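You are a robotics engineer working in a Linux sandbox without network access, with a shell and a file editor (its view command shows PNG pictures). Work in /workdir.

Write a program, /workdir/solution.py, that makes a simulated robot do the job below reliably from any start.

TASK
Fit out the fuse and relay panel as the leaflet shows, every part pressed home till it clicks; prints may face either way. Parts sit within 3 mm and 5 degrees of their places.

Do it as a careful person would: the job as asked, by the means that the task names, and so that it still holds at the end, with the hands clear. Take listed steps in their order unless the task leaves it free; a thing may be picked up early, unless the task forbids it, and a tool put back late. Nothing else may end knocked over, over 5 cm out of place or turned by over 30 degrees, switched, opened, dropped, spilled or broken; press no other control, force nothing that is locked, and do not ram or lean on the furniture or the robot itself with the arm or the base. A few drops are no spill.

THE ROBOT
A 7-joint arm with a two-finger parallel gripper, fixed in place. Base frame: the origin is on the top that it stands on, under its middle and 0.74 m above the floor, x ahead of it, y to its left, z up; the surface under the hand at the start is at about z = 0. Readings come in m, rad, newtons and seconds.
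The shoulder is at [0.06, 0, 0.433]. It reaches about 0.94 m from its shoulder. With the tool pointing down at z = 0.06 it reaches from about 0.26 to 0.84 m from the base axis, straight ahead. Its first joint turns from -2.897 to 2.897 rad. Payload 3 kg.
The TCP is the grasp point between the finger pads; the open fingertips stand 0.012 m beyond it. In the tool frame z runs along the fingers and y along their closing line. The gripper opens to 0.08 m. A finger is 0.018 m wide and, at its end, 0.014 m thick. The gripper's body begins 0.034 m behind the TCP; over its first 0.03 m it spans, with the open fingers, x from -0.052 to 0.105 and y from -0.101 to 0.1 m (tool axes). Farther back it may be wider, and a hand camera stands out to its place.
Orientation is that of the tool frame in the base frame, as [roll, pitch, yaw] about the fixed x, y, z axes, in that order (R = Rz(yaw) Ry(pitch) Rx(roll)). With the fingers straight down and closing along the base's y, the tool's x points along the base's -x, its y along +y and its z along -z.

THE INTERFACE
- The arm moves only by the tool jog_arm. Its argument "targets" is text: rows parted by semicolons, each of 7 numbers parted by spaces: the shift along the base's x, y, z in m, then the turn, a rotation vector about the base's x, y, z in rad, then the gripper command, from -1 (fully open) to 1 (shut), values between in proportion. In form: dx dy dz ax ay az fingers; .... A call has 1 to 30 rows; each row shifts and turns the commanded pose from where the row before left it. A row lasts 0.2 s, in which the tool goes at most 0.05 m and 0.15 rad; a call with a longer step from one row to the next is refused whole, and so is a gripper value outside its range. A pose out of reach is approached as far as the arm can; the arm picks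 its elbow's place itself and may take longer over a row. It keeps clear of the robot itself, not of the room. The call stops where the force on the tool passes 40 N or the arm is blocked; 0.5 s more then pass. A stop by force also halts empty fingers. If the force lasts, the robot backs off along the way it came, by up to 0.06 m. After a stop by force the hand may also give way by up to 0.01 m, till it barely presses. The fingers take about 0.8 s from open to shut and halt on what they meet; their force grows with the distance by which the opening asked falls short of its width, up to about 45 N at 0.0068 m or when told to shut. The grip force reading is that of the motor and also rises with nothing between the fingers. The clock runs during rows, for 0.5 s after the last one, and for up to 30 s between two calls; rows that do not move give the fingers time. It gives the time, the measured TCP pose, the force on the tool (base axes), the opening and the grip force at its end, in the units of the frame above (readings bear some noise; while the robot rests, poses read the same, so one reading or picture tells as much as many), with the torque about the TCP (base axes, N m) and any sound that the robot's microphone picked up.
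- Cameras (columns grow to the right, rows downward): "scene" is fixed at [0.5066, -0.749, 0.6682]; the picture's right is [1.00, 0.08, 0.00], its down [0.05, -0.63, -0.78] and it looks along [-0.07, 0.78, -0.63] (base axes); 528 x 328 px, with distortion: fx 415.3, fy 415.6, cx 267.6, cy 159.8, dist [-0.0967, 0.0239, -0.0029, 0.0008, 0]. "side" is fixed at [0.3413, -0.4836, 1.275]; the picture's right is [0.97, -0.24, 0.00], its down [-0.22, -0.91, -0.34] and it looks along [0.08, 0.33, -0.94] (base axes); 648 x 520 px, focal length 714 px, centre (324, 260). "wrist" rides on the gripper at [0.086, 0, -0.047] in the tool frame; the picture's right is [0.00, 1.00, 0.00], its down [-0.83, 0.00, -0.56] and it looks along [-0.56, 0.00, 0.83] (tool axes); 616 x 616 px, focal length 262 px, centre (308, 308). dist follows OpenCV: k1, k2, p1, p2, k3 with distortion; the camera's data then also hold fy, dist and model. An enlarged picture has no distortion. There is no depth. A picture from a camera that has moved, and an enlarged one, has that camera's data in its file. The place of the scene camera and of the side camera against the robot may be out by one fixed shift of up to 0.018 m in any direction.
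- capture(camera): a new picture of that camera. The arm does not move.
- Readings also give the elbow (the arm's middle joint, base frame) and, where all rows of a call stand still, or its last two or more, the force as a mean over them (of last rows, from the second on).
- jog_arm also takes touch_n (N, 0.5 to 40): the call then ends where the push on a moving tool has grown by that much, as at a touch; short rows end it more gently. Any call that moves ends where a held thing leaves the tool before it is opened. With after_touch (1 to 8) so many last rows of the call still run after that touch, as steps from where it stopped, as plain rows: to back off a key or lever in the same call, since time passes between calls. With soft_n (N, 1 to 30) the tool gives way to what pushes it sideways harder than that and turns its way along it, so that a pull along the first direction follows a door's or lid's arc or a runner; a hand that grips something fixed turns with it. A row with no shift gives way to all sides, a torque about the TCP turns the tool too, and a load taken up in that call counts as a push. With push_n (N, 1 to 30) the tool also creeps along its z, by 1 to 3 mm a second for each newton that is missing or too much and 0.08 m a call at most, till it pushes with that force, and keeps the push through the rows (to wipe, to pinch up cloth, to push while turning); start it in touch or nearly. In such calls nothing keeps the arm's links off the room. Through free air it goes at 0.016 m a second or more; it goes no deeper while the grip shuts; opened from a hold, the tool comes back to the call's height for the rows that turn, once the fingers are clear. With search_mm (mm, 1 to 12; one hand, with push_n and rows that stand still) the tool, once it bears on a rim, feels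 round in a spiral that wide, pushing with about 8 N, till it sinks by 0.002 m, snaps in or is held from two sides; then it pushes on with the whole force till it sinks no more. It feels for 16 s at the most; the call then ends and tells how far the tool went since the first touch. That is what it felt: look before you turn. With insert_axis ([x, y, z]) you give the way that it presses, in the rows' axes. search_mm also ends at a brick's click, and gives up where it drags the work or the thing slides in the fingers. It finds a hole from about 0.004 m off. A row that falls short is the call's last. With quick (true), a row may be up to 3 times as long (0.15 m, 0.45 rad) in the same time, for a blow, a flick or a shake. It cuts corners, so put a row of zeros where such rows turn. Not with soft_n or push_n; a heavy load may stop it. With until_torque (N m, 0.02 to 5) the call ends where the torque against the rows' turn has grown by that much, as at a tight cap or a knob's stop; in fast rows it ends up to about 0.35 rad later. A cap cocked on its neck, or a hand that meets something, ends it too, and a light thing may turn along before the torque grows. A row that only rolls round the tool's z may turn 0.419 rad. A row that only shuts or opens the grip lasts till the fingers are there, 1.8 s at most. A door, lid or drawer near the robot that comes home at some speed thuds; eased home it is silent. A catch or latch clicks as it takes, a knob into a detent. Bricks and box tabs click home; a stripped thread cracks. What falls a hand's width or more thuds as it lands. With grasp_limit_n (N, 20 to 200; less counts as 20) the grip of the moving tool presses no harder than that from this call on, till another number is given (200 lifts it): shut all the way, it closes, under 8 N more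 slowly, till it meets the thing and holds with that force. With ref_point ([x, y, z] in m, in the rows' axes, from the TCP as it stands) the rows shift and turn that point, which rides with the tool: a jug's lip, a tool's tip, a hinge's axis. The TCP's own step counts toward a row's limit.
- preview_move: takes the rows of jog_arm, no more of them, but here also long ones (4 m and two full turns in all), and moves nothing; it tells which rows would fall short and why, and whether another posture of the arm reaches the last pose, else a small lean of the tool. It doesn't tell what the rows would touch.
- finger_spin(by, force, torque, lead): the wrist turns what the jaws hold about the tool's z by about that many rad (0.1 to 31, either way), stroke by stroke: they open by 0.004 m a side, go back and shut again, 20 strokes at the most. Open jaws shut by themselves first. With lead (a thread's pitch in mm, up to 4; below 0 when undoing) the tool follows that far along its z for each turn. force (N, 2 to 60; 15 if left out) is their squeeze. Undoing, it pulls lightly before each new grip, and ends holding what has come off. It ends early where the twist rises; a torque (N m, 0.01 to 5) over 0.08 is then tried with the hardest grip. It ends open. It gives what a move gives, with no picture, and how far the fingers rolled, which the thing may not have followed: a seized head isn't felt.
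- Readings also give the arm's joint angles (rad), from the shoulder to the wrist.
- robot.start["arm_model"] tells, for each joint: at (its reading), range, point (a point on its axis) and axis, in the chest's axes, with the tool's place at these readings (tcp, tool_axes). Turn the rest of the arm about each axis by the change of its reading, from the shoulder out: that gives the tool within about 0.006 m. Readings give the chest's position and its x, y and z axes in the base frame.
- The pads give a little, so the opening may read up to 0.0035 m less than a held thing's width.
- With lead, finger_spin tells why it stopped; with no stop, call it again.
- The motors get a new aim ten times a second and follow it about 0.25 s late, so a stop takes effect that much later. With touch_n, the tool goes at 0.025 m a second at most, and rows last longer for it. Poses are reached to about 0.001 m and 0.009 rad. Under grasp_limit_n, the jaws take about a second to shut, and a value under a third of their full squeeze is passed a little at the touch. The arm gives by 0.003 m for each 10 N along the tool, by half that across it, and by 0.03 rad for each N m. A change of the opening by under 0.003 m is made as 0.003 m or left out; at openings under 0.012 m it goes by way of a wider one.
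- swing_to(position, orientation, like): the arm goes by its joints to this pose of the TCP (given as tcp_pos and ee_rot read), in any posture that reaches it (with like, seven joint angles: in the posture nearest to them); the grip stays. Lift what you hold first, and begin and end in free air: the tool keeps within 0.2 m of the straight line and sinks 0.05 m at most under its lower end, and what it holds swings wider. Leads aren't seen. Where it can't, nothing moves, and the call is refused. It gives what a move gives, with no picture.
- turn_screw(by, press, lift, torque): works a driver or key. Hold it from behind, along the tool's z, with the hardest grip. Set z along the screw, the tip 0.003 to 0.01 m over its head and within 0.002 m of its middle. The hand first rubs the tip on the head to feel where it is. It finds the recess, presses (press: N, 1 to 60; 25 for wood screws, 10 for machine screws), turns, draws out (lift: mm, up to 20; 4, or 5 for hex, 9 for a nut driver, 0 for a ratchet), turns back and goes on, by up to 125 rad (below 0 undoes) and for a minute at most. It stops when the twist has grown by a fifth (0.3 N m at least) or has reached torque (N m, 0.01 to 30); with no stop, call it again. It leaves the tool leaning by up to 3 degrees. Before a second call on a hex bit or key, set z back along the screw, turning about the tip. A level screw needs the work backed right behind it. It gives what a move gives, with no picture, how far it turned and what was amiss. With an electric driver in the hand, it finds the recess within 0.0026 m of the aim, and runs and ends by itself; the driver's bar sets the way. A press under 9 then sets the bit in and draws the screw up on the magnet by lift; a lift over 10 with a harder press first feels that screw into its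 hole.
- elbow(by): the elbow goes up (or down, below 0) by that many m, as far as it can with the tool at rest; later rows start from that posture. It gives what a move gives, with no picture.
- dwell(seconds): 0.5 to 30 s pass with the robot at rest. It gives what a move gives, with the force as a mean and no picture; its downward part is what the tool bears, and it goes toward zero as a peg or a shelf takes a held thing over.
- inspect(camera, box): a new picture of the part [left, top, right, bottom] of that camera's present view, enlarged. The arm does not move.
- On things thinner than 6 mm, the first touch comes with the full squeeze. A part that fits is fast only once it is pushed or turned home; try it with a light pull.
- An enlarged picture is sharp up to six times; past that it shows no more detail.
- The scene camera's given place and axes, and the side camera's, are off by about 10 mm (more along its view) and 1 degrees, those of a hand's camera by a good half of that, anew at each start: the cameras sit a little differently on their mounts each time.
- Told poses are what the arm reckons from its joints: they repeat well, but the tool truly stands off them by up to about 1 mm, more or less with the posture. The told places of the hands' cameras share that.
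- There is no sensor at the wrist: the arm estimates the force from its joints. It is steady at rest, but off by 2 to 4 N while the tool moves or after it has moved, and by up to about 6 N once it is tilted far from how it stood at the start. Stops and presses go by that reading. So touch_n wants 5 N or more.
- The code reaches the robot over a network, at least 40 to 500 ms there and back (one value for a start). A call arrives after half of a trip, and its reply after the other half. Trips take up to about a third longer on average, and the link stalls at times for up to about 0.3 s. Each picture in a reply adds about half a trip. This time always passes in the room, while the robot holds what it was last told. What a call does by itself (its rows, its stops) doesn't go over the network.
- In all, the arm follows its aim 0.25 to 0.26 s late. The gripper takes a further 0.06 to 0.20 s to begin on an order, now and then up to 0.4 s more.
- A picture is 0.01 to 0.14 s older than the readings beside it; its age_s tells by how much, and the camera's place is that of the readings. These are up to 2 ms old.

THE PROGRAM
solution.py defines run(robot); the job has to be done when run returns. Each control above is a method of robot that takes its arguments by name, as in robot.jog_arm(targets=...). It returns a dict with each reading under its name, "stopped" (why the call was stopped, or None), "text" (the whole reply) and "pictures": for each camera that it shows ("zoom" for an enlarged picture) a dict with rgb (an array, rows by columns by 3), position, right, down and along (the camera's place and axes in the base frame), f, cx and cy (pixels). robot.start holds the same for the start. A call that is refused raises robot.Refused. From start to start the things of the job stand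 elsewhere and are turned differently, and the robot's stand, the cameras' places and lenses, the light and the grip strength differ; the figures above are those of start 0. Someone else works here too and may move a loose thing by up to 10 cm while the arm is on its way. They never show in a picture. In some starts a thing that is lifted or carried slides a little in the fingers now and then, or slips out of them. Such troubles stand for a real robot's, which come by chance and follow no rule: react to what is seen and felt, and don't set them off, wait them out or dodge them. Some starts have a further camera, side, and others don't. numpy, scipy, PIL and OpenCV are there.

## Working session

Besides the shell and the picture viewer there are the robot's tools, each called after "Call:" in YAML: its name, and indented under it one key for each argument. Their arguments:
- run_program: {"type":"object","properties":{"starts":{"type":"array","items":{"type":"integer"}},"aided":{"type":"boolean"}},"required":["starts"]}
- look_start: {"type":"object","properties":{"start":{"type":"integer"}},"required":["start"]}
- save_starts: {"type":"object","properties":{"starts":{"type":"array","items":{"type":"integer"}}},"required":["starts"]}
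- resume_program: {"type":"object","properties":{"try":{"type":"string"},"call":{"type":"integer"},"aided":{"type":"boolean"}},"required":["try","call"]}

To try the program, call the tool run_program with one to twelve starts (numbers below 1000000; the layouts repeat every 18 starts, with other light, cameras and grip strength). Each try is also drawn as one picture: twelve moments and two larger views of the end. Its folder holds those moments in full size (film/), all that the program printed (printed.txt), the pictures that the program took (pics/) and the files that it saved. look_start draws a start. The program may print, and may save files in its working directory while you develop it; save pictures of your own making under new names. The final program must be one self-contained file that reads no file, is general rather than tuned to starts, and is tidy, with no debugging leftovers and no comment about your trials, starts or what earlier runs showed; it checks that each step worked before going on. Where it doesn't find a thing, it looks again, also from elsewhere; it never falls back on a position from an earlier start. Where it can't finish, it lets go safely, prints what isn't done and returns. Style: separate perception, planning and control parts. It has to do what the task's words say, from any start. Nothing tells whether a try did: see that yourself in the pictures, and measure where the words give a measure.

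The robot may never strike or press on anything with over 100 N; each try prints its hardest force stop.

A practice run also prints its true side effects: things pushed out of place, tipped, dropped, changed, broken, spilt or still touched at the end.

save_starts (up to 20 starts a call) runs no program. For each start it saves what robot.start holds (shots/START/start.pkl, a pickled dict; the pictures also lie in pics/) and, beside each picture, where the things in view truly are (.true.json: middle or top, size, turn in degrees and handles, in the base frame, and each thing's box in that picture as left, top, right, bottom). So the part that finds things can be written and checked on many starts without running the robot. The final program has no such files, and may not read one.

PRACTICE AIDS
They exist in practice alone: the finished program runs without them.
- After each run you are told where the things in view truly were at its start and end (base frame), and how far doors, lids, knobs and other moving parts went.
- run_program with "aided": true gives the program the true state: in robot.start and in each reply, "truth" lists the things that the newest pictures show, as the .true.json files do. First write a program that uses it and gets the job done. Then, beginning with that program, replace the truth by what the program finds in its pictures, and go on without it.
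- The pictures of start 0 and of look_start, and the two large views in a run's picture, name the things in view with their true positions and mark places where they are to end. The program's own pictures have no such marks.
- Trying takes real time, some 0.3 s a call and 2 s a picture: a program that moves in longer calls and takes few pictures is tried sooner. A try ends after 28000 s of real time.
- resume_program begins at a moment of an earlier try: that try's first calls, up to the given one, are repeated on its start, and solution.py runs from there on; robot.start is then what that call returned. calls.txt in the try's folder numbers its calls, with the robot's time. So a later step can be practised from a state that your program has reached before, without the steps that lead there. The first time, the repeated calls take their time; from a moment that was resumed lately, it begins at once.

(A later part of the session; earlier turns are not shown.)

```bash
cd /workdir/dev; cat src/36_survey.py src/40_bench.py src/50_arm.py src/55_views.py
```

```text
# ======================================================================================
# Perception: the survey of the bench
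# ======================================================================================

ZONE = (0.45, 0.32)
FAINT = 0.04
LEVEL = (0.05, 0.05, 0.001, 0.002, 0.002, 0.2)


def table_hue(views, panel):
    seen = [tones.reshape(-1, 3) for _, tones in level_tones(views, Grid(panel @ pose(-Y * 0.08), 0.4, 0.2, 0.005))]
    return np.nanmedian(np.concatenate(seen), axis=0)[1:]


def find_leaflet(views, panel, table):
    """The leaflet stands behind the panel: a wide stretch without the table's hue."""
    grid = Grid(panel @ pose((0, 0.22, 0)), 0.5, 0.14, 0.004)
    paper = level_evidence(views, grid, Strangeness(table))[..., 2]

    def pattern(x, y):
        return [region((np.abs(x) < 0.2) & (y > 0) & (y < 0.03))
                - region((np.abs(x) < 0.2) & (y < 0) & (y > -0.03))
                - 0.5 * region((np.abs(np.abs(x) - 0.24) < 0.02) & (np.abs(y - 0.01) < 0.01))]

    frame, score = best_match(grid, [paper], pattern, 0.27, np.arange(-30, 31, 2) * DEG)
    if score < 0.3:
        return None
    return fit_pose(PAGE, Strangeness(table), frame, views, Boxes(), (0.025, 0.012, 0.005), LEVEL)[1]


def holder_contrast(board, frame, views, grey):
    """By how much more edges show on a board's holders than between them."""
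    grid = Grid(frame @ pose(Z * board.size[2]), 0.08, 0.065, 0.0015)
    edges = norm(level_evidence(views, grid, grey)[..., :2], axis=2)
    away = board.solid[1:].at(frame).distances(grid.points).min(axis=2)
    return edges[away < 0.001].mean() - edges[away > 0.005].mean()


def find_boards(views, panel, table):
    """The poses of the two boards that the parts came on."""
    grey = Likeness(GREY, table)
    fits = []
    for _, rough in face_matches(BOARDS[0].size, grey, views, panel, ZONE, 0.008, 0.004, 6):
        rough[2, 3] = panel[2, 3]
        if norm(rough[:2, 3] - panel[:2, 3]) > 0.12:
            for (n, board), yaw in itertools.product(enumerate(BOARDS), (0, np.pi)):
                score, frame = fit_pose(board, grey, rough @ turn(Z * yaw), views, Boxes(), (0.01, 0.004), LEVEL)
                fits.append((score + holder_contrast(board, frame, views, grey), frame, n))
    boards = {}
    for score, frame, n in sorted(fits, key=lambda fit: -fit[0]):
        if score > 0.4 and n not in boards and all(norm(frame[:2, 3] - at[:2, 3]) > 0.12 for at in boards.values()):
            boards[n] = frame
    return boards


def hue_spots(kind, likeness, views, zone, halves, count):
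    """The middles of the most marked patches of a part's hue and size."""
    grid = Grid(pose(Z * (0.6 * kind.shape.size.min() + 0.004)) @ zone, *halves, 0.002)
    total = np.zeros(grid.points.shape[:2] + (2,), np.float32)
    for window, tones in level_tones(views, grid):
        hue = likeness(tones)
        total[window] += np.dstack([np.nan_to_num(hue), np.isfinite(hue)])
    hue, size = total[..., 0] / np.maximum(total[..., 1], 1), kind.shape.size.max() / grid.step
    patches = blur(hue, 0.22 * size) - blur(hue, 0.7 * size)
    peaks = np.argwhere((patches == ndimage.maximum_filter(patches, int(size))) & (patches > 0.02))
    peaks = peaks[np.argsort(-patches[tuple(peaks.T)])][:count]
    return grid.place(peaks[:, ::-1]) * [1, 1, 0] + Z * zone[2, 3]


def candidates(kind, table, views, zone, halves, fixtures):
    """Poses within a zone at which a part may lie, best first, with their scores."""
    shape, likeness = kind.shape, Likeness(kind.hue, table)
    step = np.clip(shape.size.max() / 15, 1.0 * MM, 2.2 * MM)
    floors = zone[2, 3] + np.array([0, 0.008])
    if likeness.vivid or shape is FUSE:
        reach = [0.008 + 0.2 * shape.size.max()] * 2
        rough = [pair for spot in hue_spots(kind, likeness, views, zone, halves, 4 if likeness.vivid else 20)
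                 for pair in rough_poses(shape, likeness, views, pose(spot), reach, floors, step, 2)]
    else:
        rough = rough_poses(shape, likeness, views, zone, halves, floors, step, 25)
    rough = [(score, frame) for score, frame in sorted(rough, key=lambda pair: -pair[0])
             if fixtures.clearance(shape.body, frame[None])[0] > -0.0085]
    fits = []
    for score, frame in rough[:8 if likeness.vivid else 16]:
        fit, frame = best(fit_pose(shape, likeness, moved(shape, frame, [0, 0, 0, *spin]), views, fixtures.grown(-MM),
                                   (6 * MM, 3 * MM)) for spin in reversals(shape, frame))
        afloat = np.clip(min(underside(shape, frame), fixtures.clearance(shape.solid, frame[None])[0]), 0, 1)
        fits.append((fit * score / (1 + (afloat / 0.01) ** 2), frame))
    return sorted(fits, key=lambda fit: -fit[0])


def assign(options):
    """For each kind one of its scored poses, or none: the likeliest choice in which no two overlap."""
    beam = [(1.0, {})]
    for kind, fits in sorted(options.items(), key=lambda item: -item[0].shape.size.prod()):
        frames, grown = np.array([frame for _, frame in fits]).reshape(-1, 4, 4), []
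        for total, chosen in beam:
            taken = sum((other.shape.body.at(frame) for other, (_, frame) in chosen.items()), Boxes())
            free = np.flatnonzero(taken.clearance(kind.shape.body, frames) > -2.5 * MM)
            grown += [(total * fits[n][0], {**chosen, kind: fits[n]}) for n in free[:3]] + [(total * FAINT, chosen)]
        beam = sorted(grown, key=lambda state: -state[0])[:40]
    return beam[0][1]


def pinpoint(kind, table, views, guess, ground, floor, blockers):
    """The best fit of a part in close pictures of the place where it is thought to lie."""
    shape, likeness = kind.shape, Likeness(kind.hue, table)
    step = np.clip(shape.size.max() / 25, 0.7 * MM, 2 * MM)
    rough = rough_poses(shape, likeness, views, pose(middle(shape, guess)), [0.016] * 2,
                        floor + np.array([0, 0.008]), step, 2)
    return locate(shape, likeness, [guess] + [frame for _, frame in rough[:3]], views, blockers, ground)


def settled(kind, table, views, fit, floors, blockers):
    """The pose of a fitted part: flat on one of the floors, if that explains the pictures about as well."""
    shape, (score, frame) = kind.shape, fit
    frame = squared(shape, frame)
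    flat = laid(shape, frame, min(floors, key=lambda floor: abs(floor - underside(shape, frame))))
    tilt = norm(difference(flat, frame)[1])
    if tilt > 10 * DEG or abs(middle(shape, flat)[2] - middle(shape, frame)[2]) > 3 * MM:
        return frame
    flat_score, refitted = refit(kind, table, views, flat, blockers, (2 * MM, 1.2 * MM, 1.2 * MM))
    if flat_score < 0.85 * score and tilt * norm(shape.size) > 2.6 * MM:
        return frame
    return laid(shape, refitted, underside(shape, flat))


def refit(kind, table, views, frame, blockers, reaches):
    """The fit of a part that may have shifted and turned on its floor."""
    up = np.abs(frame[2, :3])
    give = np.concatenate([(3 - 2.8 * up) * MM, 0.004 + 0.1 * up])
    return fit_pose(kind.shape, Likeness(kind.hue, table), frame, views, blockers, reaches, give)


def slide_in_hand(kind, table, view, local):
    """How far a part has shifted and turned between the fingers, in its own axes."""
    across, centre = np.abs(local[:3, 1]), pose(kind.shape.middle)
    give = np.concatenate([(3 - 2.9 * across) * MM, 0.004 + 0.12 * across])
    _, frame = fit_pose(kind.shape, Likeness(kind.hue, table), view.tool @ inv(local), [view], Boxes(),
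                        (5 * MM, 2.5 * MM, 1.2 * MM, 0.8 * MM), give)
    return difference(local @ inv(view.tool) @ frame @ centre, centre)
# ======================================================================================
# What is known of the bench
# ======================================================================================

class Bench:
    """Where things stand, in the base frame."""

    def __init__(self, panel):
        self.panel = panel
        self.table = None
        self.leaflet = None
        self.boards = {}
        self.parts = {}
        self.fitted = []
        self.shunned = []

    def cleared(self):
        """The same bench without the loose parts."""
        bench = copy.copy(self)
        bench.parts = {kind: self.parts[kind] for kind in self.fitted}
        return bench

    def place(self, x, y, z=0.0):
        return apply(self.panel, np.array([[x, y, z]]))[0]

    def home(self, kind):
        return self.panel @ kind.home

    def depth(self):
        """How far behind the panel the bench may be used: as far as the leaflet's prop."""
        return 0.3 if self.leaflet is None else apply(inv(self.panel), self.leaflet[None, :3, 3])[0, 1] + 0.19

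    def screens(self):
        """The things that stand high enough to hide parts."""
        return STAND + (Boxes() if self.leaflet is None else LEAFLET.at(self.leaflet))

    def fixtures(self):
        return sum((BOARDS[n].solid.at(frame) for n, frame in self.boards.items()), PANEL.at(self.panel))

    def loose(self, *without):
        return sum((kind.shape.solid.at(frame) for kind, frame in self.parts.items() if kind not in without), Boxes())

    def room(self):
        """The top, and what the arm keeps out of: the back, the space over it and the unsurveyed corners."""
        back = self.depth() / MM
        return Boxes.spanning((-2000, 2000, -2000, 2000, -100, 0), (-2000, 2000, back, 1000, 0, 1500),
                              (-2000, 2000, back - 150, 1000, 560, 1500),
                              (-2000, -445, 262, 1000, 0, 230), (445, 2000, 262, 1000, 0, 230)).at(self.panel)

    def obstacles(self, *without):
        return self.room() + self.screens() + self.fixtures() + self.loose(*without)
# ======================================================================================
# Planning: the arm
# ======================================================================================

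PALM = (Boxes.spanning((-21, 21, -102, 102, -60, -34), (-33, 33, -104, 104, -108, -42),
                       (-52, -20, -40, 40, -100, -45))
        + Boxes.spanning((-15, 15, -18, 18, -14, 14)).at(pose((0.091, 0, -0.0635)) @ turn(-Y * 34 * DEG))
        + Boxes.spanning((20, 85, -10, 10, -105, -62)))
STAND = Boxes.spanning((-200, 149, -135, 218, 66, 104), (-130, 110, -90, 150, 0, 66),
                       (-100, 105, -100, 100, 100, 240), (-20, 137, -75, 75, 100, 400))


def fingers(opening, shut_to=None):
    """The fingers at an opening, or all that they sweep as they close to shut_to."""
    outer, inner = opening / 2 / MM, (opening if shut_to is None else shut_to) / 2 / MM
    steps = ((9, 14.3, -6, 12), (9, 18.5, -13, -6), (10, 23, -20, -13), (11, 31, -34, -20))
    return Boxes.spanning(*[(-half, half, side * inner, side * (outer + thick), z0, z1)
                            for side in (-1, 1) for half, thick, z0, z1 in steps])


class Arm:
    """Kinematics of the arm, from the model that the robot gives of itself."""

    def __init__(self, start):
        model = start['arm_model']
        chest = pose(start['chest position'], np.transpose(start['chest axes']))
        self.rest = np.array(model['at'])
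        self.low, self.high = np.array(model['range']).T
        self.points = apply(chest, np.array(model['point']))
        self.axes = unit(np.array(model['axis']) @ chest[:3, :3].T)
        self.tool = chest @ pose(model['tcp'], Rotation.from_matrix(np.transpose(model['tool_axes'])).as_matrix())
        self.cross = np.cross(np.eye(3), self.axes[:, None])
        self.shoulder = self.points[1]
        elbow, wrist, flange = self.points[[3, 5, 6]]
        bend, fore, side, along = self.axes[3:]
        head = flange - along * ((flange - wrist) @ along)
        balls = [(2, elbow - bend * 0.05, 0.066), (3, elbow + bend * 0.05, 0.066),
                 (4, wrist - fore * 0.30, 0.06), (4, wrist - fore * 0.23, 0.06),
                 (4, wrist - fore * 0.17 + side * 0.045, 0.05), (4, wrist - fore * 0.12 + side * 0.08, 0.04),
                 (4, wrist - fore * 0.06 + side * 0.085, 0.045), (4, wrist + side * 0.07, 0.062),
                 (5, wrist, 0.06), (5, head - along * 0.035, 0.06), (5, head + along * 0.02, 0.058),
                 (6, head + along * 0.075, 0.058)]
        self.ball_links, self.ball_centres, self.ball_radii = map(np.array, zip(*balls))

    def links(self, joints):
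        """How each link has moved since the rest posture, for a stack of postures."""
        angle = (joints - self.rest)[..., None, None]
        spin = np.eye(3) + np.sin(angle) * self.cross + (1 - np.cos(angle)) * (self.cross @ self.cross)
        moves = pose(self.points - np.einsum('njab,jb->nja', spin, self.points), spin)
        for j in range(1, 7):
            moves[:, j] = moves[:, j - 1] @ moves[:, j]
        return moves

    def tools(self, joints):
        return self.links(np.atleast_2d(joints))[:, 6] @ self.tool

    def jacobians(self, joints):
        """The tool's poses, and how they change with the joints (turns weighted by a lever)."""
        moves = self.links(joints)
        tools = moves[:, 6] @ self.tool
        axes = np.einsum('njab,jb->nja', moves[..., :3, :3], self.axes)
        points = np.einsum('njab,jb->nja', moves[..., :3, :3], self.points) + moves[..., :3, 3]
        rows = np.concatenate([np.cross(axes, tools[:, None, :3, 3] - points), 0.25 * axes], axis=2)
        return tools, np.swapaxes(rows, 1, 2)

    def solve(self, goals, seeds, steps=12, swivel=None):
        """Postures near the seeds that put the tool at the goals, and which of them do."""
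        joints = np.array(seeds, float)
        for step in range(steps + 1):
            tools, jacobian = self.jacobians(joints)
            shift, spin = difference(goals, tools)
            error = np.concatenate([shift, 0.25 * spin], axis=1)
            if step == steps:
                break
            damping = 2e-5 + 0.1 * np.sum(error ** 2, axis=1)[:, None, None]
            wish = np.zeros_like(joints)
            if swivel is not None and step < steps - 6:
                wish[:, 2] = 0.3 * (swivel - joints[:, 2])
                wish += np.maximum(self.low + 0.35 - joints, 0) - np.maximum(joints - self.high + 0.35, 0)
                error -= np.einsum('nij,nj->ni', jacobian, wish)
            square = jacobian @ np.swapaxes(jacobian, 1, 2) + damping * np.eye(6)
            change = wish + np.einsum('nij,ni->nj', jacobian, np.linalg.solve(square, error[..., None])[..., 0])
            change *= 0.5 / np.maximum(np.abs(change).max(axis=1, keepdims=True), 0.5)
            joints = np.clip(joints + change, self.low + 0.04, self.high - 0.04)
        return joints, norm(error, axis=1) < 0.0005

    def postures(self, goals):
        """Several elbow-up postures for each goal: the goal's index and the joints."""
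        starts = ((0, 0, 0.5), (0.5, -1.3, 0.8), (-0.5, 1.3, 0.8), (0.3, 2.2, 0.7), (-0.3, -2.2, 0.7))
        index = np.repeat(np.arange(len(goals)), len(starts))
        wrists = goals[index, :3, 3] - 0.2 * goals[index, :3, 2] - self.shoulder
        reach = np.clip(norm(wrists[:, :2], axis=1), 0.3, 0.75)
        seeds = np.zeros((len(index), 7))
        seeds[:, [2, 4, 5]] = np.tile(starts, (len(goals), 1))
        seeds[:, 1], seeds[:, 3] = 2.4 * reach - 0.7, 3.7 - 3.2 * reach
        seeds[:, 0] = heading(wrists) - seeds[:, 2] * np.cos(seeds[:, 1])
        left = np.swapaxes(self.tools(seeds)[:, :3, :3], 1, 2) @ goals[index, :3, :3]
        middle = (self.low[6] + self.high[6]) / 2
        roll = np.arctan2(left[:, 1, 0] - left[:, 0, 1], left[:, 0, 0] + left[:, 1, 1])
        seeds[:, 6] = middle + wrapped(roll - middle)
        joints, reached = self.solve(goals[index], seeds, steps=26, swivel=seeds[:, 2].copy())
        return index[reached], joints[reached]

    def strain(self, joints):
        """How ill a posture is suited to fine moves."""
        slack = np.minimum(joints - self.low, self.high - joints)
        weakest = np.linalg.svd(self.jacobians(joints)[1], compute_uv=False)[:, -1]
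        return (np.sum(np.maximum(0.35 - slack, 0) ** 2, axis=1) * 30 + 0.4 * joints[:, 2] ** 2
                + 0.08 * joints[:, 4] ** 2 + np.maximum(0.07 - weakest, 0) * 30)

    def clearance(self, joints, obstacles):
        """The least gap between the obstacles and the links."""
        moves = self.links(joints)[:, self.ball_links]
        centres = np.einsum('nkab,kb->nka', moves[..., :3, :3], self.ball_centres) + moves[..., :3, 3]
        return (obstacles.distances(centres).min(axis=2) - self.ball_radii).min(axis=1)

    def route(self, start, goal, hand, obstacles):
        """Postures, a short way apart, that lead clear of the obstacles to the goal; or None."""
        def gaps(joints):
            return np.minimum(self.clearance(joints, obstacles), obstacles.clearance(hand, self.tools(joints)))

        def leg(a, b, spacing):
            return np.linspace(a, b, int(np.abs(b - a).max() / spacing) + 2)[1:]

        def clear(a, b):
            joints = leg(a, b, 0.04)
            tools = self.tools(joints)[:, :3, 3]
            wanted = [gap - 0.003 + 0.15 * norm(tools - end, axis=1) for gap, end in zip(end_gaps, ends)]
            return np.all(gaps(joints) >= np.minimum(np.minimum(*wanted), 0.025))

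        end_gaps, ends = gaps(np.array([start, goal])), self.tools([start, goal])[:, :3, 3]
        if clear(start, goal):
            return list(leg(start, goal, 1.0))
        chance = np.random.default_rng(0)
        for spread in (0.15, 0.3, 0.6, 1.0):
            share = chance.uniform(0.1, 0.9, (150, 1))
            vias = start + share * (goal - start) + chance.normal(0, spread, (150, 7))
            vias = np.clip(vias, self.low + 0.1, self.high - 0.1)
            vias = vias[gaps(vias) >= 0.025]
            for via in vias[np.argsort(norm(vias - start, axis=1) + norm(vias - goal, axis=1))][:30]:
                if clear(start, via) and clear(via, goal):
                    return list(leg(start, via, 1.0)) + list(leg(via, goal, 1.0))
        return None
# ======================================================================================
# Planning: postures and places to look from
# ======================================================================================

def best_posture(arm, goals, costs, hand, obstacles, joints_now, inertia=0.2, margin=0.02):
    """The cheapest goal that the arm reaches with room to spare: the goal and the joints."""
    free = np.flatnonzero(obstacles.clearance(hand, goals) >= margin)
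    free = free[np.argsort(costs[free])]
    for batch in np.array_split(free, len(free) // 80 + 1):
        if not len(batch):
            continue
        index, joints = arm.postures(goals[batch])
        if len(index):
            total = (costs[batch[index]] + 0.5 * arm.strain(joints) + inertia * norm(joints - joints_now, axis=1)
                     + np.where(arm.clearance(joints, obstacles) >= margin, 0, np.inf))
            if np.isfinite(total.min()):
                return goals[batch[index[total.argmin()]]], joints[total.argmin()]
    return None


def lookouts(place, toward, distance, mount, blockers, roll=None):
    """Tool poses from which the camera sees a place, clear of the fingers, and their costs.

    The wish is a camera at that distance in the direction toward, seen from the place.
    """
    goals, costs = [], []
    around = np.arange(8) * np.pi / 4
    leans = [(0, 0)] + [(lean * DEG, side) for lean in (12, 25, 40) for side in around]
    rolls = np.arange(12) * np.pi / 6
    aside = unit(np.cross(toward, X if abs(toward[0]) < 0.9 else Y))
    for lean, side in leans:
        ray = -Rotation.from_rotvec(lean * Rotation.from_rotvec(toward * side).apply(aside)).apply(toward)
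        screened = blockers.grown(0.008).block((place - ray * 0.04)[None], -ray[None])[0]
        ups = np.stack([np.cos(rolls), np.sin(rolls), 0 * rolls], axis=1)
        rights = unit(np.cross(ups, ray))
        axes = np.stack([rights, np.cross(ray, rights), np.broadcast_to(ray, rights.shape)], axis=2)
        for stretch in (1, 1.35):
            cameras = pose(place - ray * distance * stretch, axes) @ turn(-X * 17 * DEG)
            goals.append(cameras @ inv(mount))
            unwished = 0 * rolls if roll is None else 0.8 * np.abs(wrapped(rolls - roll))
            costs.append(3 * lean + 2 * (stretch - 1) + 4 * screened + unwished + 0.5 * (1 + goals[-1][:, 2, 2]))
    return np.concatenate(goals), np.concatenate(costs)
```

```bash
cd /workdir/dev; cat src/60_holds.py src/70_driver.py
```

```text
# ======================================================================================
# Planning: how to take a part and where to put it
# ======================================================================================

PAD_STEP = 0.75 * MM
PAD = np.array([(x + 0.5, 0, z + 0.5) for x in range(-12, 12) for z in range(-8, 16)]) * PAD_STEP
TIP_HEIGHTS = np.array([0.8, 1.6, 3, 4.5, 6, 9, 13, 19, 27]) * MM
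MARGIN = 0.6 * MM
LET_GO = 4 * MM
HOVER = 0.11


def lean_of(tool):
    return np.arctan2(norm(tool[:2, 2]), -tool[2, 2])


def hand_at_work(opening, shut_to=None):
    return PALM.grown(np.array([[3], [3], [0.8], [3], [3]]) * MM) + fingers(opening, shut_to)


def grasps(shape, frame, closing, lean, step, heights):
    """Tool poses in a part's frame that close along one of its axes, and the cost of each.

    The tool comes from above, with its tips at the heights over the part's underside,
    and leans so that its camera rises.
    """
    down = unit(-frame[2, :3] * (1 - np.abs(closing)))
    ahead = np.cross(closing, down)
    axes = np.transpose([ahead * np.cos(lean) - down * np.sin(lean), closing, down * np.cos(lean) + ahead * np.sin(lean)])
    corners = shape.corners - shape.middle
    reach, bottom = min((corners @ ahead).max(), 25 * MM) + 15 * MM, (corners @ down).max()
    depths = bottom - heights[heights < np.ptp(corners @ down)] - 9 * MM * abs(np.sin(lean)) - 12 * MM * np.cos(lean)
    places = (np.arange(-reach, reach, step)[:, None, None] * ahead + depths[:, None] * down).reshape(-1, 3) + shape.middle
    if closing[2]:
        places[:, 2] = (shape.corners[:, 2].min() + shape.corners[:, 2].max()) / 2
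    pads = places[:, None] + PAD @ axes.T
    centre, halves = shape.bearing(closing)
    bears = np.all((np.abs(pads - centre) < halves) | (closing != 0), axis=2)
    area = bears.sum(axis=1) * PAD_STEP ** 2
    lever = np.abs(np.sum((pads - shape.middle) @ ahead * bears, axis=1)) / np.maximum(bears.sum(axis=1), 1)
    enough = area >= (0.55 * 4 * halves[0] * halves[1] if closing[2] else 8 * MM ** 2)
    costs = 12 * MM / np.sqrt(area + 1e-9) + 25 * lever
    return pose(places[enough], axes), costs[enough]


def touches(shape, frame):
    """Tool poses that put the shut fingertips on a part's top, and the cost of each.

    Leaning fingers reach past the middle, so that the part does not tip as they draw it.
    """
    leans, yaws = np.meshgrid(np.array([0, 15, -15, 27, -27, 36, 42, 46, 50, 53]) * DEG, np.arange(0, 360, 6) * DEG)
    leans, yaws, centre = leans.reshape(-1, 1), yaws.reshape(-1, 1), middle(shape, frame)
    enter, leave = shape.body.at(frame).crossings(centre[None], Z[None])
    tips = (12 * Z - 9 * np.sign(leans) * X) * MM
    past = pose(X * np.sign(leans) * (0.35 * shape.size.min() + 1.2 * MM))
    tops = pose(centre + Z * leave[enter < leave].max()) @ turn(Z * yaws) @ past
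    return tops @ turn(X * np.pi) @ turn(Y * leans) @ pose(-tips), 0.7 * np.abs(leans[:, 0])


def path_lengths(free, start):
    """How far each free cell of a raster is from a start, in cells; those at the edge of the free room count double."""
    lengths, toll = np.full(free.shape, np.inf), ~ndimage.binary_erosion(free, np.ones((3, 3)))
    for _ in range(2 * len(free)):
        lengths[start] = 0
        onward = ndimage.grey_erosion(lengths, structure=-np.hypot(*np.mgrid[-1:2, -1:2]), mode='nearest') + toll
        lengths = np.where(free, np.minimum(lengths, onward), np.inf)
    return lengths


def descent(lengths, end):
    """The rows and columns of the shortest path back to the start, from the cell with a flat index."""
    padded, path = np.pad(lengths, 1, constant_values=np.inf), [np.array(np.unravel_index(end, lengths.shape))]
    while lengths[tuple(path[-1])] > 0:
        row, column = path[-1]
        around = padded[row:row + 3, column:column + 3] + 0.99 * np.hypot(*np.mgrid[-1:2, -1:2])
        path.append(path[-1] + np.unravel_index(around.argmin(), (3, 3)) - 1)


class Hold:
    """A grasp on a part: the tool's pose in the part's frame and where it takes it, and the part's goal."""

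    def __init__(self, local, tool, width, opening, goal, cost):
        self.local, self.tool, self.width, self.opening, self.goal, self.cost = local, tool, width, opening, goal, cost
        self.take = self.leave = self.rest = self.slide = self.held = None


class Approach:
    """A straight way to a pose of the tool, from a posture in free air."""

    def __init__(self, tool, hover, joints, cost):
        self.tool, self.hover, self.joints, self.cost = tool, hover, joints, cost
        self.back = unit(hover[:3, 3] - tool[:3, 3])


def approaches(arm, tools, hand, obstacles, joints_now, upright=False):
    """The best approach to each of the tool poses, or None: from above between the fingers, or else along them."""
    found = [None] * len(tools)
    index, joints = arm.postures(tools)
    above = unit(Z - tools[:, :3, 1] * tools[:, 2:3, 1])
    for extra, backs in ((0, above), (0.5, -tools[:, :3, 2]))[:1 if upright else 2]:
        way = pose(backs[:, None] * np.array([0, 0.1, 0.25, 0.45, 0.7, 1])[:, None] * HOVER) @ tools[:, None]
        gaps = obstacles.clearance(hand, way.reshape(-1, 4, 4)).reshape(len(tools), -1)
        free = ((gaps.min(axis=1) > 0) & (gaps[:, -1] > 0.008))[index]
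        if not free.any():
            continue
        lows = joints[free]
        highs, reached = arm.solve(way[index[free], -1], lows)
        reached &= np.minimum(arm.clearance(lows, obstacles), arm.clearance(highs, obstacles)) > 0.008
        costs = (extra + 0.5 * np.maximum(arm.strain(lows), arm.strain(highs))
                 + 0.1 * norm(highs - joints_now, axis=1) + 0.5 * np.maximum(np.abs(highs - lows).max(axis=1) - 0.5, 0))
        for n, high, cost in zip(index[free][reached], highs[reached], costs[reached]):
            if found[n] is None or cost < found[n].cost:
                found[n] = Approach(tools[n], way[n, -1], high, cost)
    return found


def lies_well(shape, frame):
    """Whether a part rests on a face from which it can be fitted."""
    up = frame[2, :3]
    return up[2] > 0.9 if shape is COVER else abs(up[1]) > 0.9 if shape is FUSE else abs(up[2]) < 0.1


def releases(shape, frame, closing, floor):
    """Poses at which a part may be let go, each with the pose in which it then lies well.

    One that stands on end is also let go past its tipping point.
    """
    rests_ = [laid(shape, frame @ turn(closing * quarter * np.pi / 2), floor) for quarter in (0, 1, -1)]
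    found = [(rest, rest) for rest in rests_ if lies_well(shape, rest)]
    upright = rests_[0]
    for axis in [] if lies_well(shape, upright) else np.concatenate([np.eye(3), -np.eye(3)]):
        fallen = laid(shape, upright @ turn(axis * np.pi / 2), floor)
        if lies_well(shape, fallen):
            tipping = np.arctan2(*(np.abs(one[2, :3]) @ shape.size for one in (fallen, upright)))
            for angle in tipping + np.array([5, 25]) * DEG:
                found.append((lowered(shape, upright @ turn(axis * angle), floor), fallen))
    return found


class Planner:
    """Finds holds that the hand and the arm have room for, both where a part lies and at its goal."""

    def __init__(self, arm, bench, joints):
        self.arm, self.bench, self.joints = arm, bench, joints

    def holds(self, kind, frame, as_if, closing, leans, heights, step, goals, here, there):
        """The best hold for each lean and goal; as_if is the pose that the part takes as the fingers close."""
        shape, found = kind.shape, []
        width = np.ptp(apply(frame, shape.corners) @ as_if[:3, :3] @ closing)
        here = here.near(frame[:3, 3], 0.2)
        for lean in np.array(leans) * DEG:
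            local, costs = grasps(shape, as_if, closing, lean, step, heights)
            if not len(local):
                continue
            wide, narrow = (here.clearance(hand_at_work(width + play, width), as_if @ local, 0.005) >= MARGIN
                            for play in (7 * MM, 4 * MM))
            costs = np.where(narrow & (shape.solid.clearance(PALM, local) > 3 * MM), costs + 0.4 * ~wide, np.inf)
            for goal in goals:
                if np.isfinite(costs.min()) and lean_of(goal @ local[0]) < 56 * DEG:
                    room = there.near(goal[:3, 3], 0.2).clearance(hand_at_work(width + LET_GO, width), goal @ local, 0.005)
                    total = np.where(room < MARGIN, np.inf, costs)
                    n = total.argmin()
                    if np.isfinite(total[n]):
                        opening = width + (7 * MM if wide[n] else 4 * MM)
                        found.append(Hold(local[n], as_if @ local[n], width, opening, goal, total[n]))
        return found

    def reachable(self, holds, here):
        """Those of the holds that the arm can take, cheapest first."""
        for opening in {hold.opening for hold in holds}:
            some = [hold for hold in holds if hold.opening == opening]
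            tools = np.array([hold.tool for hold in some])
            for hold, take in zip(some, approaches(self.arm, tools, hand_at_work(opening), here, self.joints)):
                hold.take = take
        for hold in holds:
            hold.cost += self.shyness(hold.tool)
        return sorted((hold for hold in holds if hold.take), key=lambda hold: hold.cost + hold.take.cost)

    def shyness(self, tool):
        """The cost of a tool's pose for being like those that have failed."""
        gaps = [difference(tool, failed) for failed in self.bench.shunned]
        return sum(1.5 * np.exp(-norm(shift) / 0.02 - norm(spin) / 0.6) for shift, spin in gaps)

    def fitting_holds(self, kind, frame, here):
        """Holds in which a part can be turned upright and started in its place."""
        shape, start, up = kind.shape, pose(Z * kind.proud) @ self.bench.home(kind), frame[2, :3]
        goals = [start @ turn(Z * yaw) for yaw in np.linspace(0, 2 * np.pi, 12 if shape is BUNG else 2, endpoint=False)]
        there = self.bench.obstacles(kind)
        if up[2] > 0.9:
            holds = [hold for closing in (Y, -Y) for hold in self.holds(
                kind, frame, frame, closing, (-15, 0, 15, 30, 45), TIP_HEIGHTS[1:], 5 * MM, goals, here, there)]
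            for hold in holds:
                hold.cost += 1.5 * lean_of(hold.local)
            return holds
        if not lies_well(shape, frame) or norm(difference(laid(shape, frame, 0), frame)[1]) > DEG:
            return []
        closing = np.cross(np.round(up), Z)
        return self.holds(kind, frame, frame, closing, (44, 47, 50, 52), TIP_HEIGHTS[:1], 0.5 * MM, goals, here, there)

    def fit(self, kind):
        """The best hold that takes a part to its place; or None."""
        here = self.bench.obstacles(kind)
        holds = self.reachable(self.fitting_holds(kind, self.bench.parts[kind], here), here)
        for hold in holds[:16]:
            hold.leave, = approaches(self.arm, (hold.goal @ hold.local)[None], hand_at_work(hold.width), here,
                                     hold.take.joints, upright=True)
        return min((hold for hold in holds if hold.leave), default=None,
                   key=lambda hold: hold.cost + hold.take.cost + hold.leave.cost)

    def moving_holds(self, kind, frame, here, skews):
        """Holds in which a part can be laid on a bare table; the fingers may turn it a little as they close."""
        shape, table = kind.shape, self.bench.room()[:1]
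        found = []
        for axis, skew in itertools.product(np.eye(3), skews):
            along = frame[:3, :3] @ axis
            if abs(along[2]) > 0.75 or np.ptp(shape.corners @ axis) > 0.07:
                continue
            slopes = {np.clip(np.arcsin(along[2]), -limit, limit).round(2) for limit in (25 * DEG, 10 * DEG, 0)}
            for slope, side in itertools.product(slopes, (1, -1)):
                wanted = turn(Z * (heading(along) + skew * DEG))[:3, :3] @ [np.cos(slope), 0, np.sin(slope)]
                twist = swing_between(axis, wanted @ frame[:3, :3])
                as_if = moved(shape, frame, [0, 0, 0, *twist])
                pairs = releases(shape, as_if, axis, self.bench.panel[2, 3] + MM)
                for hold in self.holds(kind, frame, as_if, side * axis, (-30, -15, 0, 15, 30, 42, 52), TIP_HEIGHTS, 2.5 * MM,
                                       [goal for goal, _ in pairs], here, table):
                    hold.rest = next(rest for goal, rest in pairs if goal is hold.goal)
                    hold.cost += (1.5 * axis[2] + 4 * norm(twist) + 0.7 * lean_of(hold.tool)
                                  + 0.7 * lean_of(hold.goal @ hold.local) + (hold.rest is not hold.goal))
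                    found.append(hold)
        return found

    def move(self, kind, skews):
        """The best hold that takes a part to a free spot from which it can be fitted; or None."""
        frame, here = self.bench.parts[kind], self.bench.obstacles(kind)
        for skew in skews:
            for hold in self.reachable(self.moving_holds(kind, frame, here, {-skew, skew}), here)[:6]:
                if self.choose_spot(kind, hold, here):
                    return hold
        return None

    def hindrances(self, kind):
        """The loose parts that keep the hand from a part."""
        bench, frame = self.bench, self.bench.parts[kind]
        fixed = bench.cleared().obstacles()
        for hold in self.reachable(self.moving_holds(kind, frame, fixed, (-15, 0, 15)), fixed)[:1]:
            way = pose(hold.take.back * np.arange(0, 0.05, 0.01)[:, None]) @ hold.tool
            return [other for other, at in bench.parts.items() if other is not kind and other not in bench.fitted
                    and other.shape.solid.at(at).clearance(hand_at_work(hold.opening, hold.width), way).min() < 2 * MM]
        return []

    def awkwardness(self, kind, shifts, here):
        """How hard a part would be to take after each of some level shifts."""
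        shape, frame = kind.shape, self.bench.parts[kind]
        floor, ends = underside(shape, frame), middle(shape, frame) * [1, 1, 0] + shifts
        holds = self.moving_holds(kind, laid(shape, frame, floor), Boxes(), (0,))
        free = [here.clearance(hand_at_work(hold.opening + 8 * MM), pose(shifts) @ hold.tool, MM) > 0 for hold in holds]
        reach = np.abs(norm(ends[:, :2] - self.arm.shoulder[:2], axis=1) - 0.47)
        outside = norm(np.maximum(np.abs(apply(inv(self.bench.panel), ends)[:, :2]) - [0.38, 0.24], 0), axis=1)
        return (3 / (0.5 + np.sqrt(np.sum(free, axis=0))) + 15 * np.maximum(reach - 0.22, 0) + 30 * outside
                + 100 * here.distances(ends + Z * (floor - MM)).min(axis=1))

    def drag(self, kind):
        """The best way to slide a part under the shut fingertips to where it is easier to take; or None."""
        frame, here, hand = self.bench.parts[kind], self.bench.obstacles(kind), hand_at_work(0)
        tools, costs = touches(kind.shape, frame)
        gaps = here.clearance(hand, tools, 4 * MM)
        holds = self.reachable([Hold(inv(frame) @ tool, tool, 0, 0, None, cost - 200 * gap)
                                for tool, cost, gap in zip(tools, costs, gaps) if gap > MARGIN], here)
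        grid = Grid(np.eye(4), 0.3, 0.3, 0.01)
        shifts, start = grid.points.reshape(-1, 3), grid.points[..., 0].size // 2
        room = here.clearance(kind.shape.solid, pose(shifts + Z * 2 * MM) @ frame, 1.5 * MM)
        free = room > room[start] - 0.5 * MM
        awkward = np.full(len(shifts), np.inf)
        awkward[free] = self.awkwardness(kind, shifts[free], here)
        for hold in holds[:4] + holds[4::len(holds) // 12 + 1]:
            passable = free & (here.clearance(hand, pose(shifts) @ hold.tool, MM) > MARGIN)
            lengths = path_lengths(passable.reshape(grid.points.shape[:2]), tuple(grid.middle))
            totals = awkward + 3 * grid.step * lengths.ravel()
            if totals.min() > totals[start] - 0.1:
                continue
            hold.slide = grid.place(descent(lengths, totals.argmin())[::-1, ::-1])
            way = pose(hold.slide) @ hold.tool
            joints, reached = self.arm.solve(way, np.tile(hold.take.joints, (len(way), 1)))
            if reached.all() and self.arm.clearance(joints, here).min() > 0.008:
                hold.leave, = approaches(self.arm, way[-1:], hand, here, joints[-1])
                hold.rest = pose(hold.slide[-1]) @ frame
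                if hold.leave:
                    return hold
        return None

    def choose_spot(self, kind, hold, here):
        """Puts the goal of a hold where there is room to set the part down and to take it again."""
        shape, bench = kind.shape, self.bench
        goal, rest = (pose(-middle(shape, frame) * [1, 1, 0]) @ frame for frame in (hold.goal, hold.rest))
        rest = pose(-Z * MM) @ rest
        again = Planner(self.arm, bench.cleared(), self.joints).fitting_holds(kind, rest, bench.room()[:1])
        if not again:
            return False
        again = min(again, key=lambda other: other.cost)
        places = np.array([bench.place(x, y) * [1, 1, 0] for x in np.arange(-0.3, 0.31, 0.05) for y in np.arange(-0.28, -0.1, 0.04)])
        spots = (pose(places)[:, None] @ turn(Z * np.arange(8)[:, None] * np.pi / 4)).reshape(-1, 4, 4)
        things = here[1:]
        hands = [(hand_at_work(hold.opening), spots @ goal @ hold.local), (hand_at_work(again.opening), spots @ again.tool)]
        room = np.min([things.clearance(shape.solid, spots @ rest) - 0.015] + [things.clearance(*hand) for hand in hands], axis=0)
        wrists = hands[1][1][:, :3, 3] - 0.2 * hands[1][1][:, :3, 2]
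        costs = (8 * np.abs(norm(wrists[:, :2] - self.arm.shoulder[:2], axis=1) - 0.42)
                 + norm(spots[:, :2, 3] - hold.tool[:2, 3], axis=1)
                 + 0.3 * norm(difference(hands[0][1], hold.tool)[1], axis=1)
                 + 0.5 * norm(unit(hands[1][1][:, :2, 2] + 1e-9) - unit(spots[:, :2, 3]), axis=1)
                 + 12 * np.maximum(-0.18 - apply(inv(bench.panel), spots[:, :3, 3])[:, 1], 0))
        order = [n for n in np.argsort(costs) if room[n] > 0.01][:40]
        if not order:
            return False
        downs, ups = (approaches(self.arm, tools[order], hand, here, hold.take.joints, upright=True) for hand, tools in hands)
        options = [(costs[n] + down.cost + up.cost, n, down) for n, down, up in zip(order, downs, ups) if down and up]
        if options:
            _, n, hold.leave = min(options)
            hold.goal, hold.rest = spots[n] @ goal, spots[n] @ rest
        return bool(options)

    def press(self, kind):
        """The approach of the shut fingertips to the top of a part that is home; or None."""
        top = self.bench.home(kind) @ pose(Z * (kind.shape.corners[:, 2].max() + 13.5 * MM))
        tools = top @ turn(Z * np.arange(4)[:, None] * np.pi / 2) @ turn(X * np.pi)
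        ways = approaches(self.arm, tools, hand_at_work(0), self.bench.obstacles(kind), self.joints, upright=True)
        way = min(filter(None, ways), key=lambda one: one.cost, default=None)
        if way:
            way.tool = pose(-Z * 1.5 * MM) @ way.tool
        return way
# ======================================================================================
# Control: the robot's calls
# ======================================================================================

class Trouble(Exception):
    """A step did not work out."""


class Driver:
    """Moves the robot and keeps its latest readings."""

    def __init__(self, robot):
        self.robot = robot
        self.mount = Mount()
        self.command = -1.0
        self.clicks = 0
        self.note(robot.start)
        self.aim = self.tool
        self.mount.note(self.tool, View(robot.start['pictures']['wrist']).told)

    def note(self, reply):
        self.reply = reply
        self.tool = pose(reply['tcp_pos'], Rotation.from_euler('xyz', reply['ee_rot']).as_matrix())
        self.joints = np.array(reply['joint angles'])
        self.force = np.array(reply['ft_force'])
        self.opening = reply['grip_width']
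        heard = [line for line in reply['text'].splitlines() if line.startswith('heard')]
        self.clicks += any('snap' in line or 'click' in line for line in heard)

    def swing(self, goal, joints):
        """Go by the joints to a pose; tells whether the arm took the order."""
        angles = Rotation.from_matrix(goal[:3, :3]).as_euler('xyz')
        try:
            self.note(self.robot.swing_to(position=goal[:3, 3].tolist(), orientation=angles.tolist(),
                                          like=joints.tolist()))
        except self.robot.Refused:
            return False
        if not self.settle(goal):
            raise Trouble('a swing was stopped')
        return True

    def follow(self, *legs, **options):
        """Go straight from goal to goal, each given with its longest step a row; tells whether the tool got there."""
        rows, start = [], self.aim
        for goal, step in legs:
            shift, spin = difference(goal, start)
            count = int(np.ceil(max(norm(shift) / step, norm(spin) / 0.1, 1)))
            rows += [' '.join(f'{value:.6f}' for value in (*shift / count, *spin / count, self.command))] * count
            start = goal
        for done in range(0, len(rows), 30):
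            self.note(self.robot.jog_arm(targets=';'.join(rows[done:done + 30]), **options))
            if self.reply['stopped']:
                break
        return self.settle(start)

    def glide(self, goal, step=0.025, **options):
        return self.follow((goal, step), **options)

    def feel(self, near, goal, force):
        """Go to a pose near a goal and creep on; tells whether the tool met that force on the way."""
        return not self.follow((near, 5 * MM), (goal, 1.2 * MM), touch_n=force)

    def touch(self, near, goal):
        """Feel for a light touch; an early one is tried again, since the force reading wavers as the arm sets off."""
        met = self.feel(near, goal, 6)
        return self.feel(near, goal, 8) if met and self.tool[2, 3] > near[2, 3] - 2 * MM else met

    def withdraw(self, way):
        """Back out along an approach, slowly at first; go on after a stop."""
        for _ in range(2):
            if self.follow((pose(way.back * 0.015) @ self.aim, 5 * MM), (way.hover, 0.025)):
                return

    def search(self, millimetres):
        """Bear down lightly and feel round in a spiral until the tool sinks."""
        self.note(self.robot.jog_arm(targets=f'0 0 0 0 0 0 {self.command}', push_n=10, search_mm=millimetres,
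                                     insert_axis=[0, 0, -1]))
        self.aim = self.tool

    def settle(self, goal):
        arrived = not self.reply['stopped'] and 'out of reach' not in self.reply['text']
        self.aim = goal if arrived else self.tool
        return arrived

    def grip(self, opening, limit=200):
        command = float(np.clip(1 - opening / 0.04, -1, 1))
        if command != self.command:
            self.command = command
            self.glide(self.aim, grasp_limit_n=limit)

    def look(self):
        return self.wrist_view(self.robot.capture(camera='wrist')['pictures']['wrist'])

    def zoom(self, place, radius):
        """An enlarged picture of a ball round a place."""
        whole = View(self.robot.start['pictures']['wrist'], self.mount)
        whole.told = self.tool @ self.mount.told()
        size = len(whole.rgb)
        local = apply(inv(whole.frame), place[None])[0]
        half = np.clip(whole.focal[0] * radius * norm(local) / local[2] ** 2, size / 12, size / 2)
        column, row = np.clip(whole.project(place), half, size - half)
        box = [int(column - half), int(row - half), int(column - half) + int(2 * half), int(row - half) + int(2 * half)]
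        return self.wrist_view(self.robot.inspect(camera='wrist', box=box)['pictures']['zoom'])

    def wrist_view(self, picture):
        view = View(picture, self.mount)
        self.mount.note(self.tool, view.told)
        view.tool, view.opening = view.told @ inv(self.mount.told()), self.opening
        return view
```

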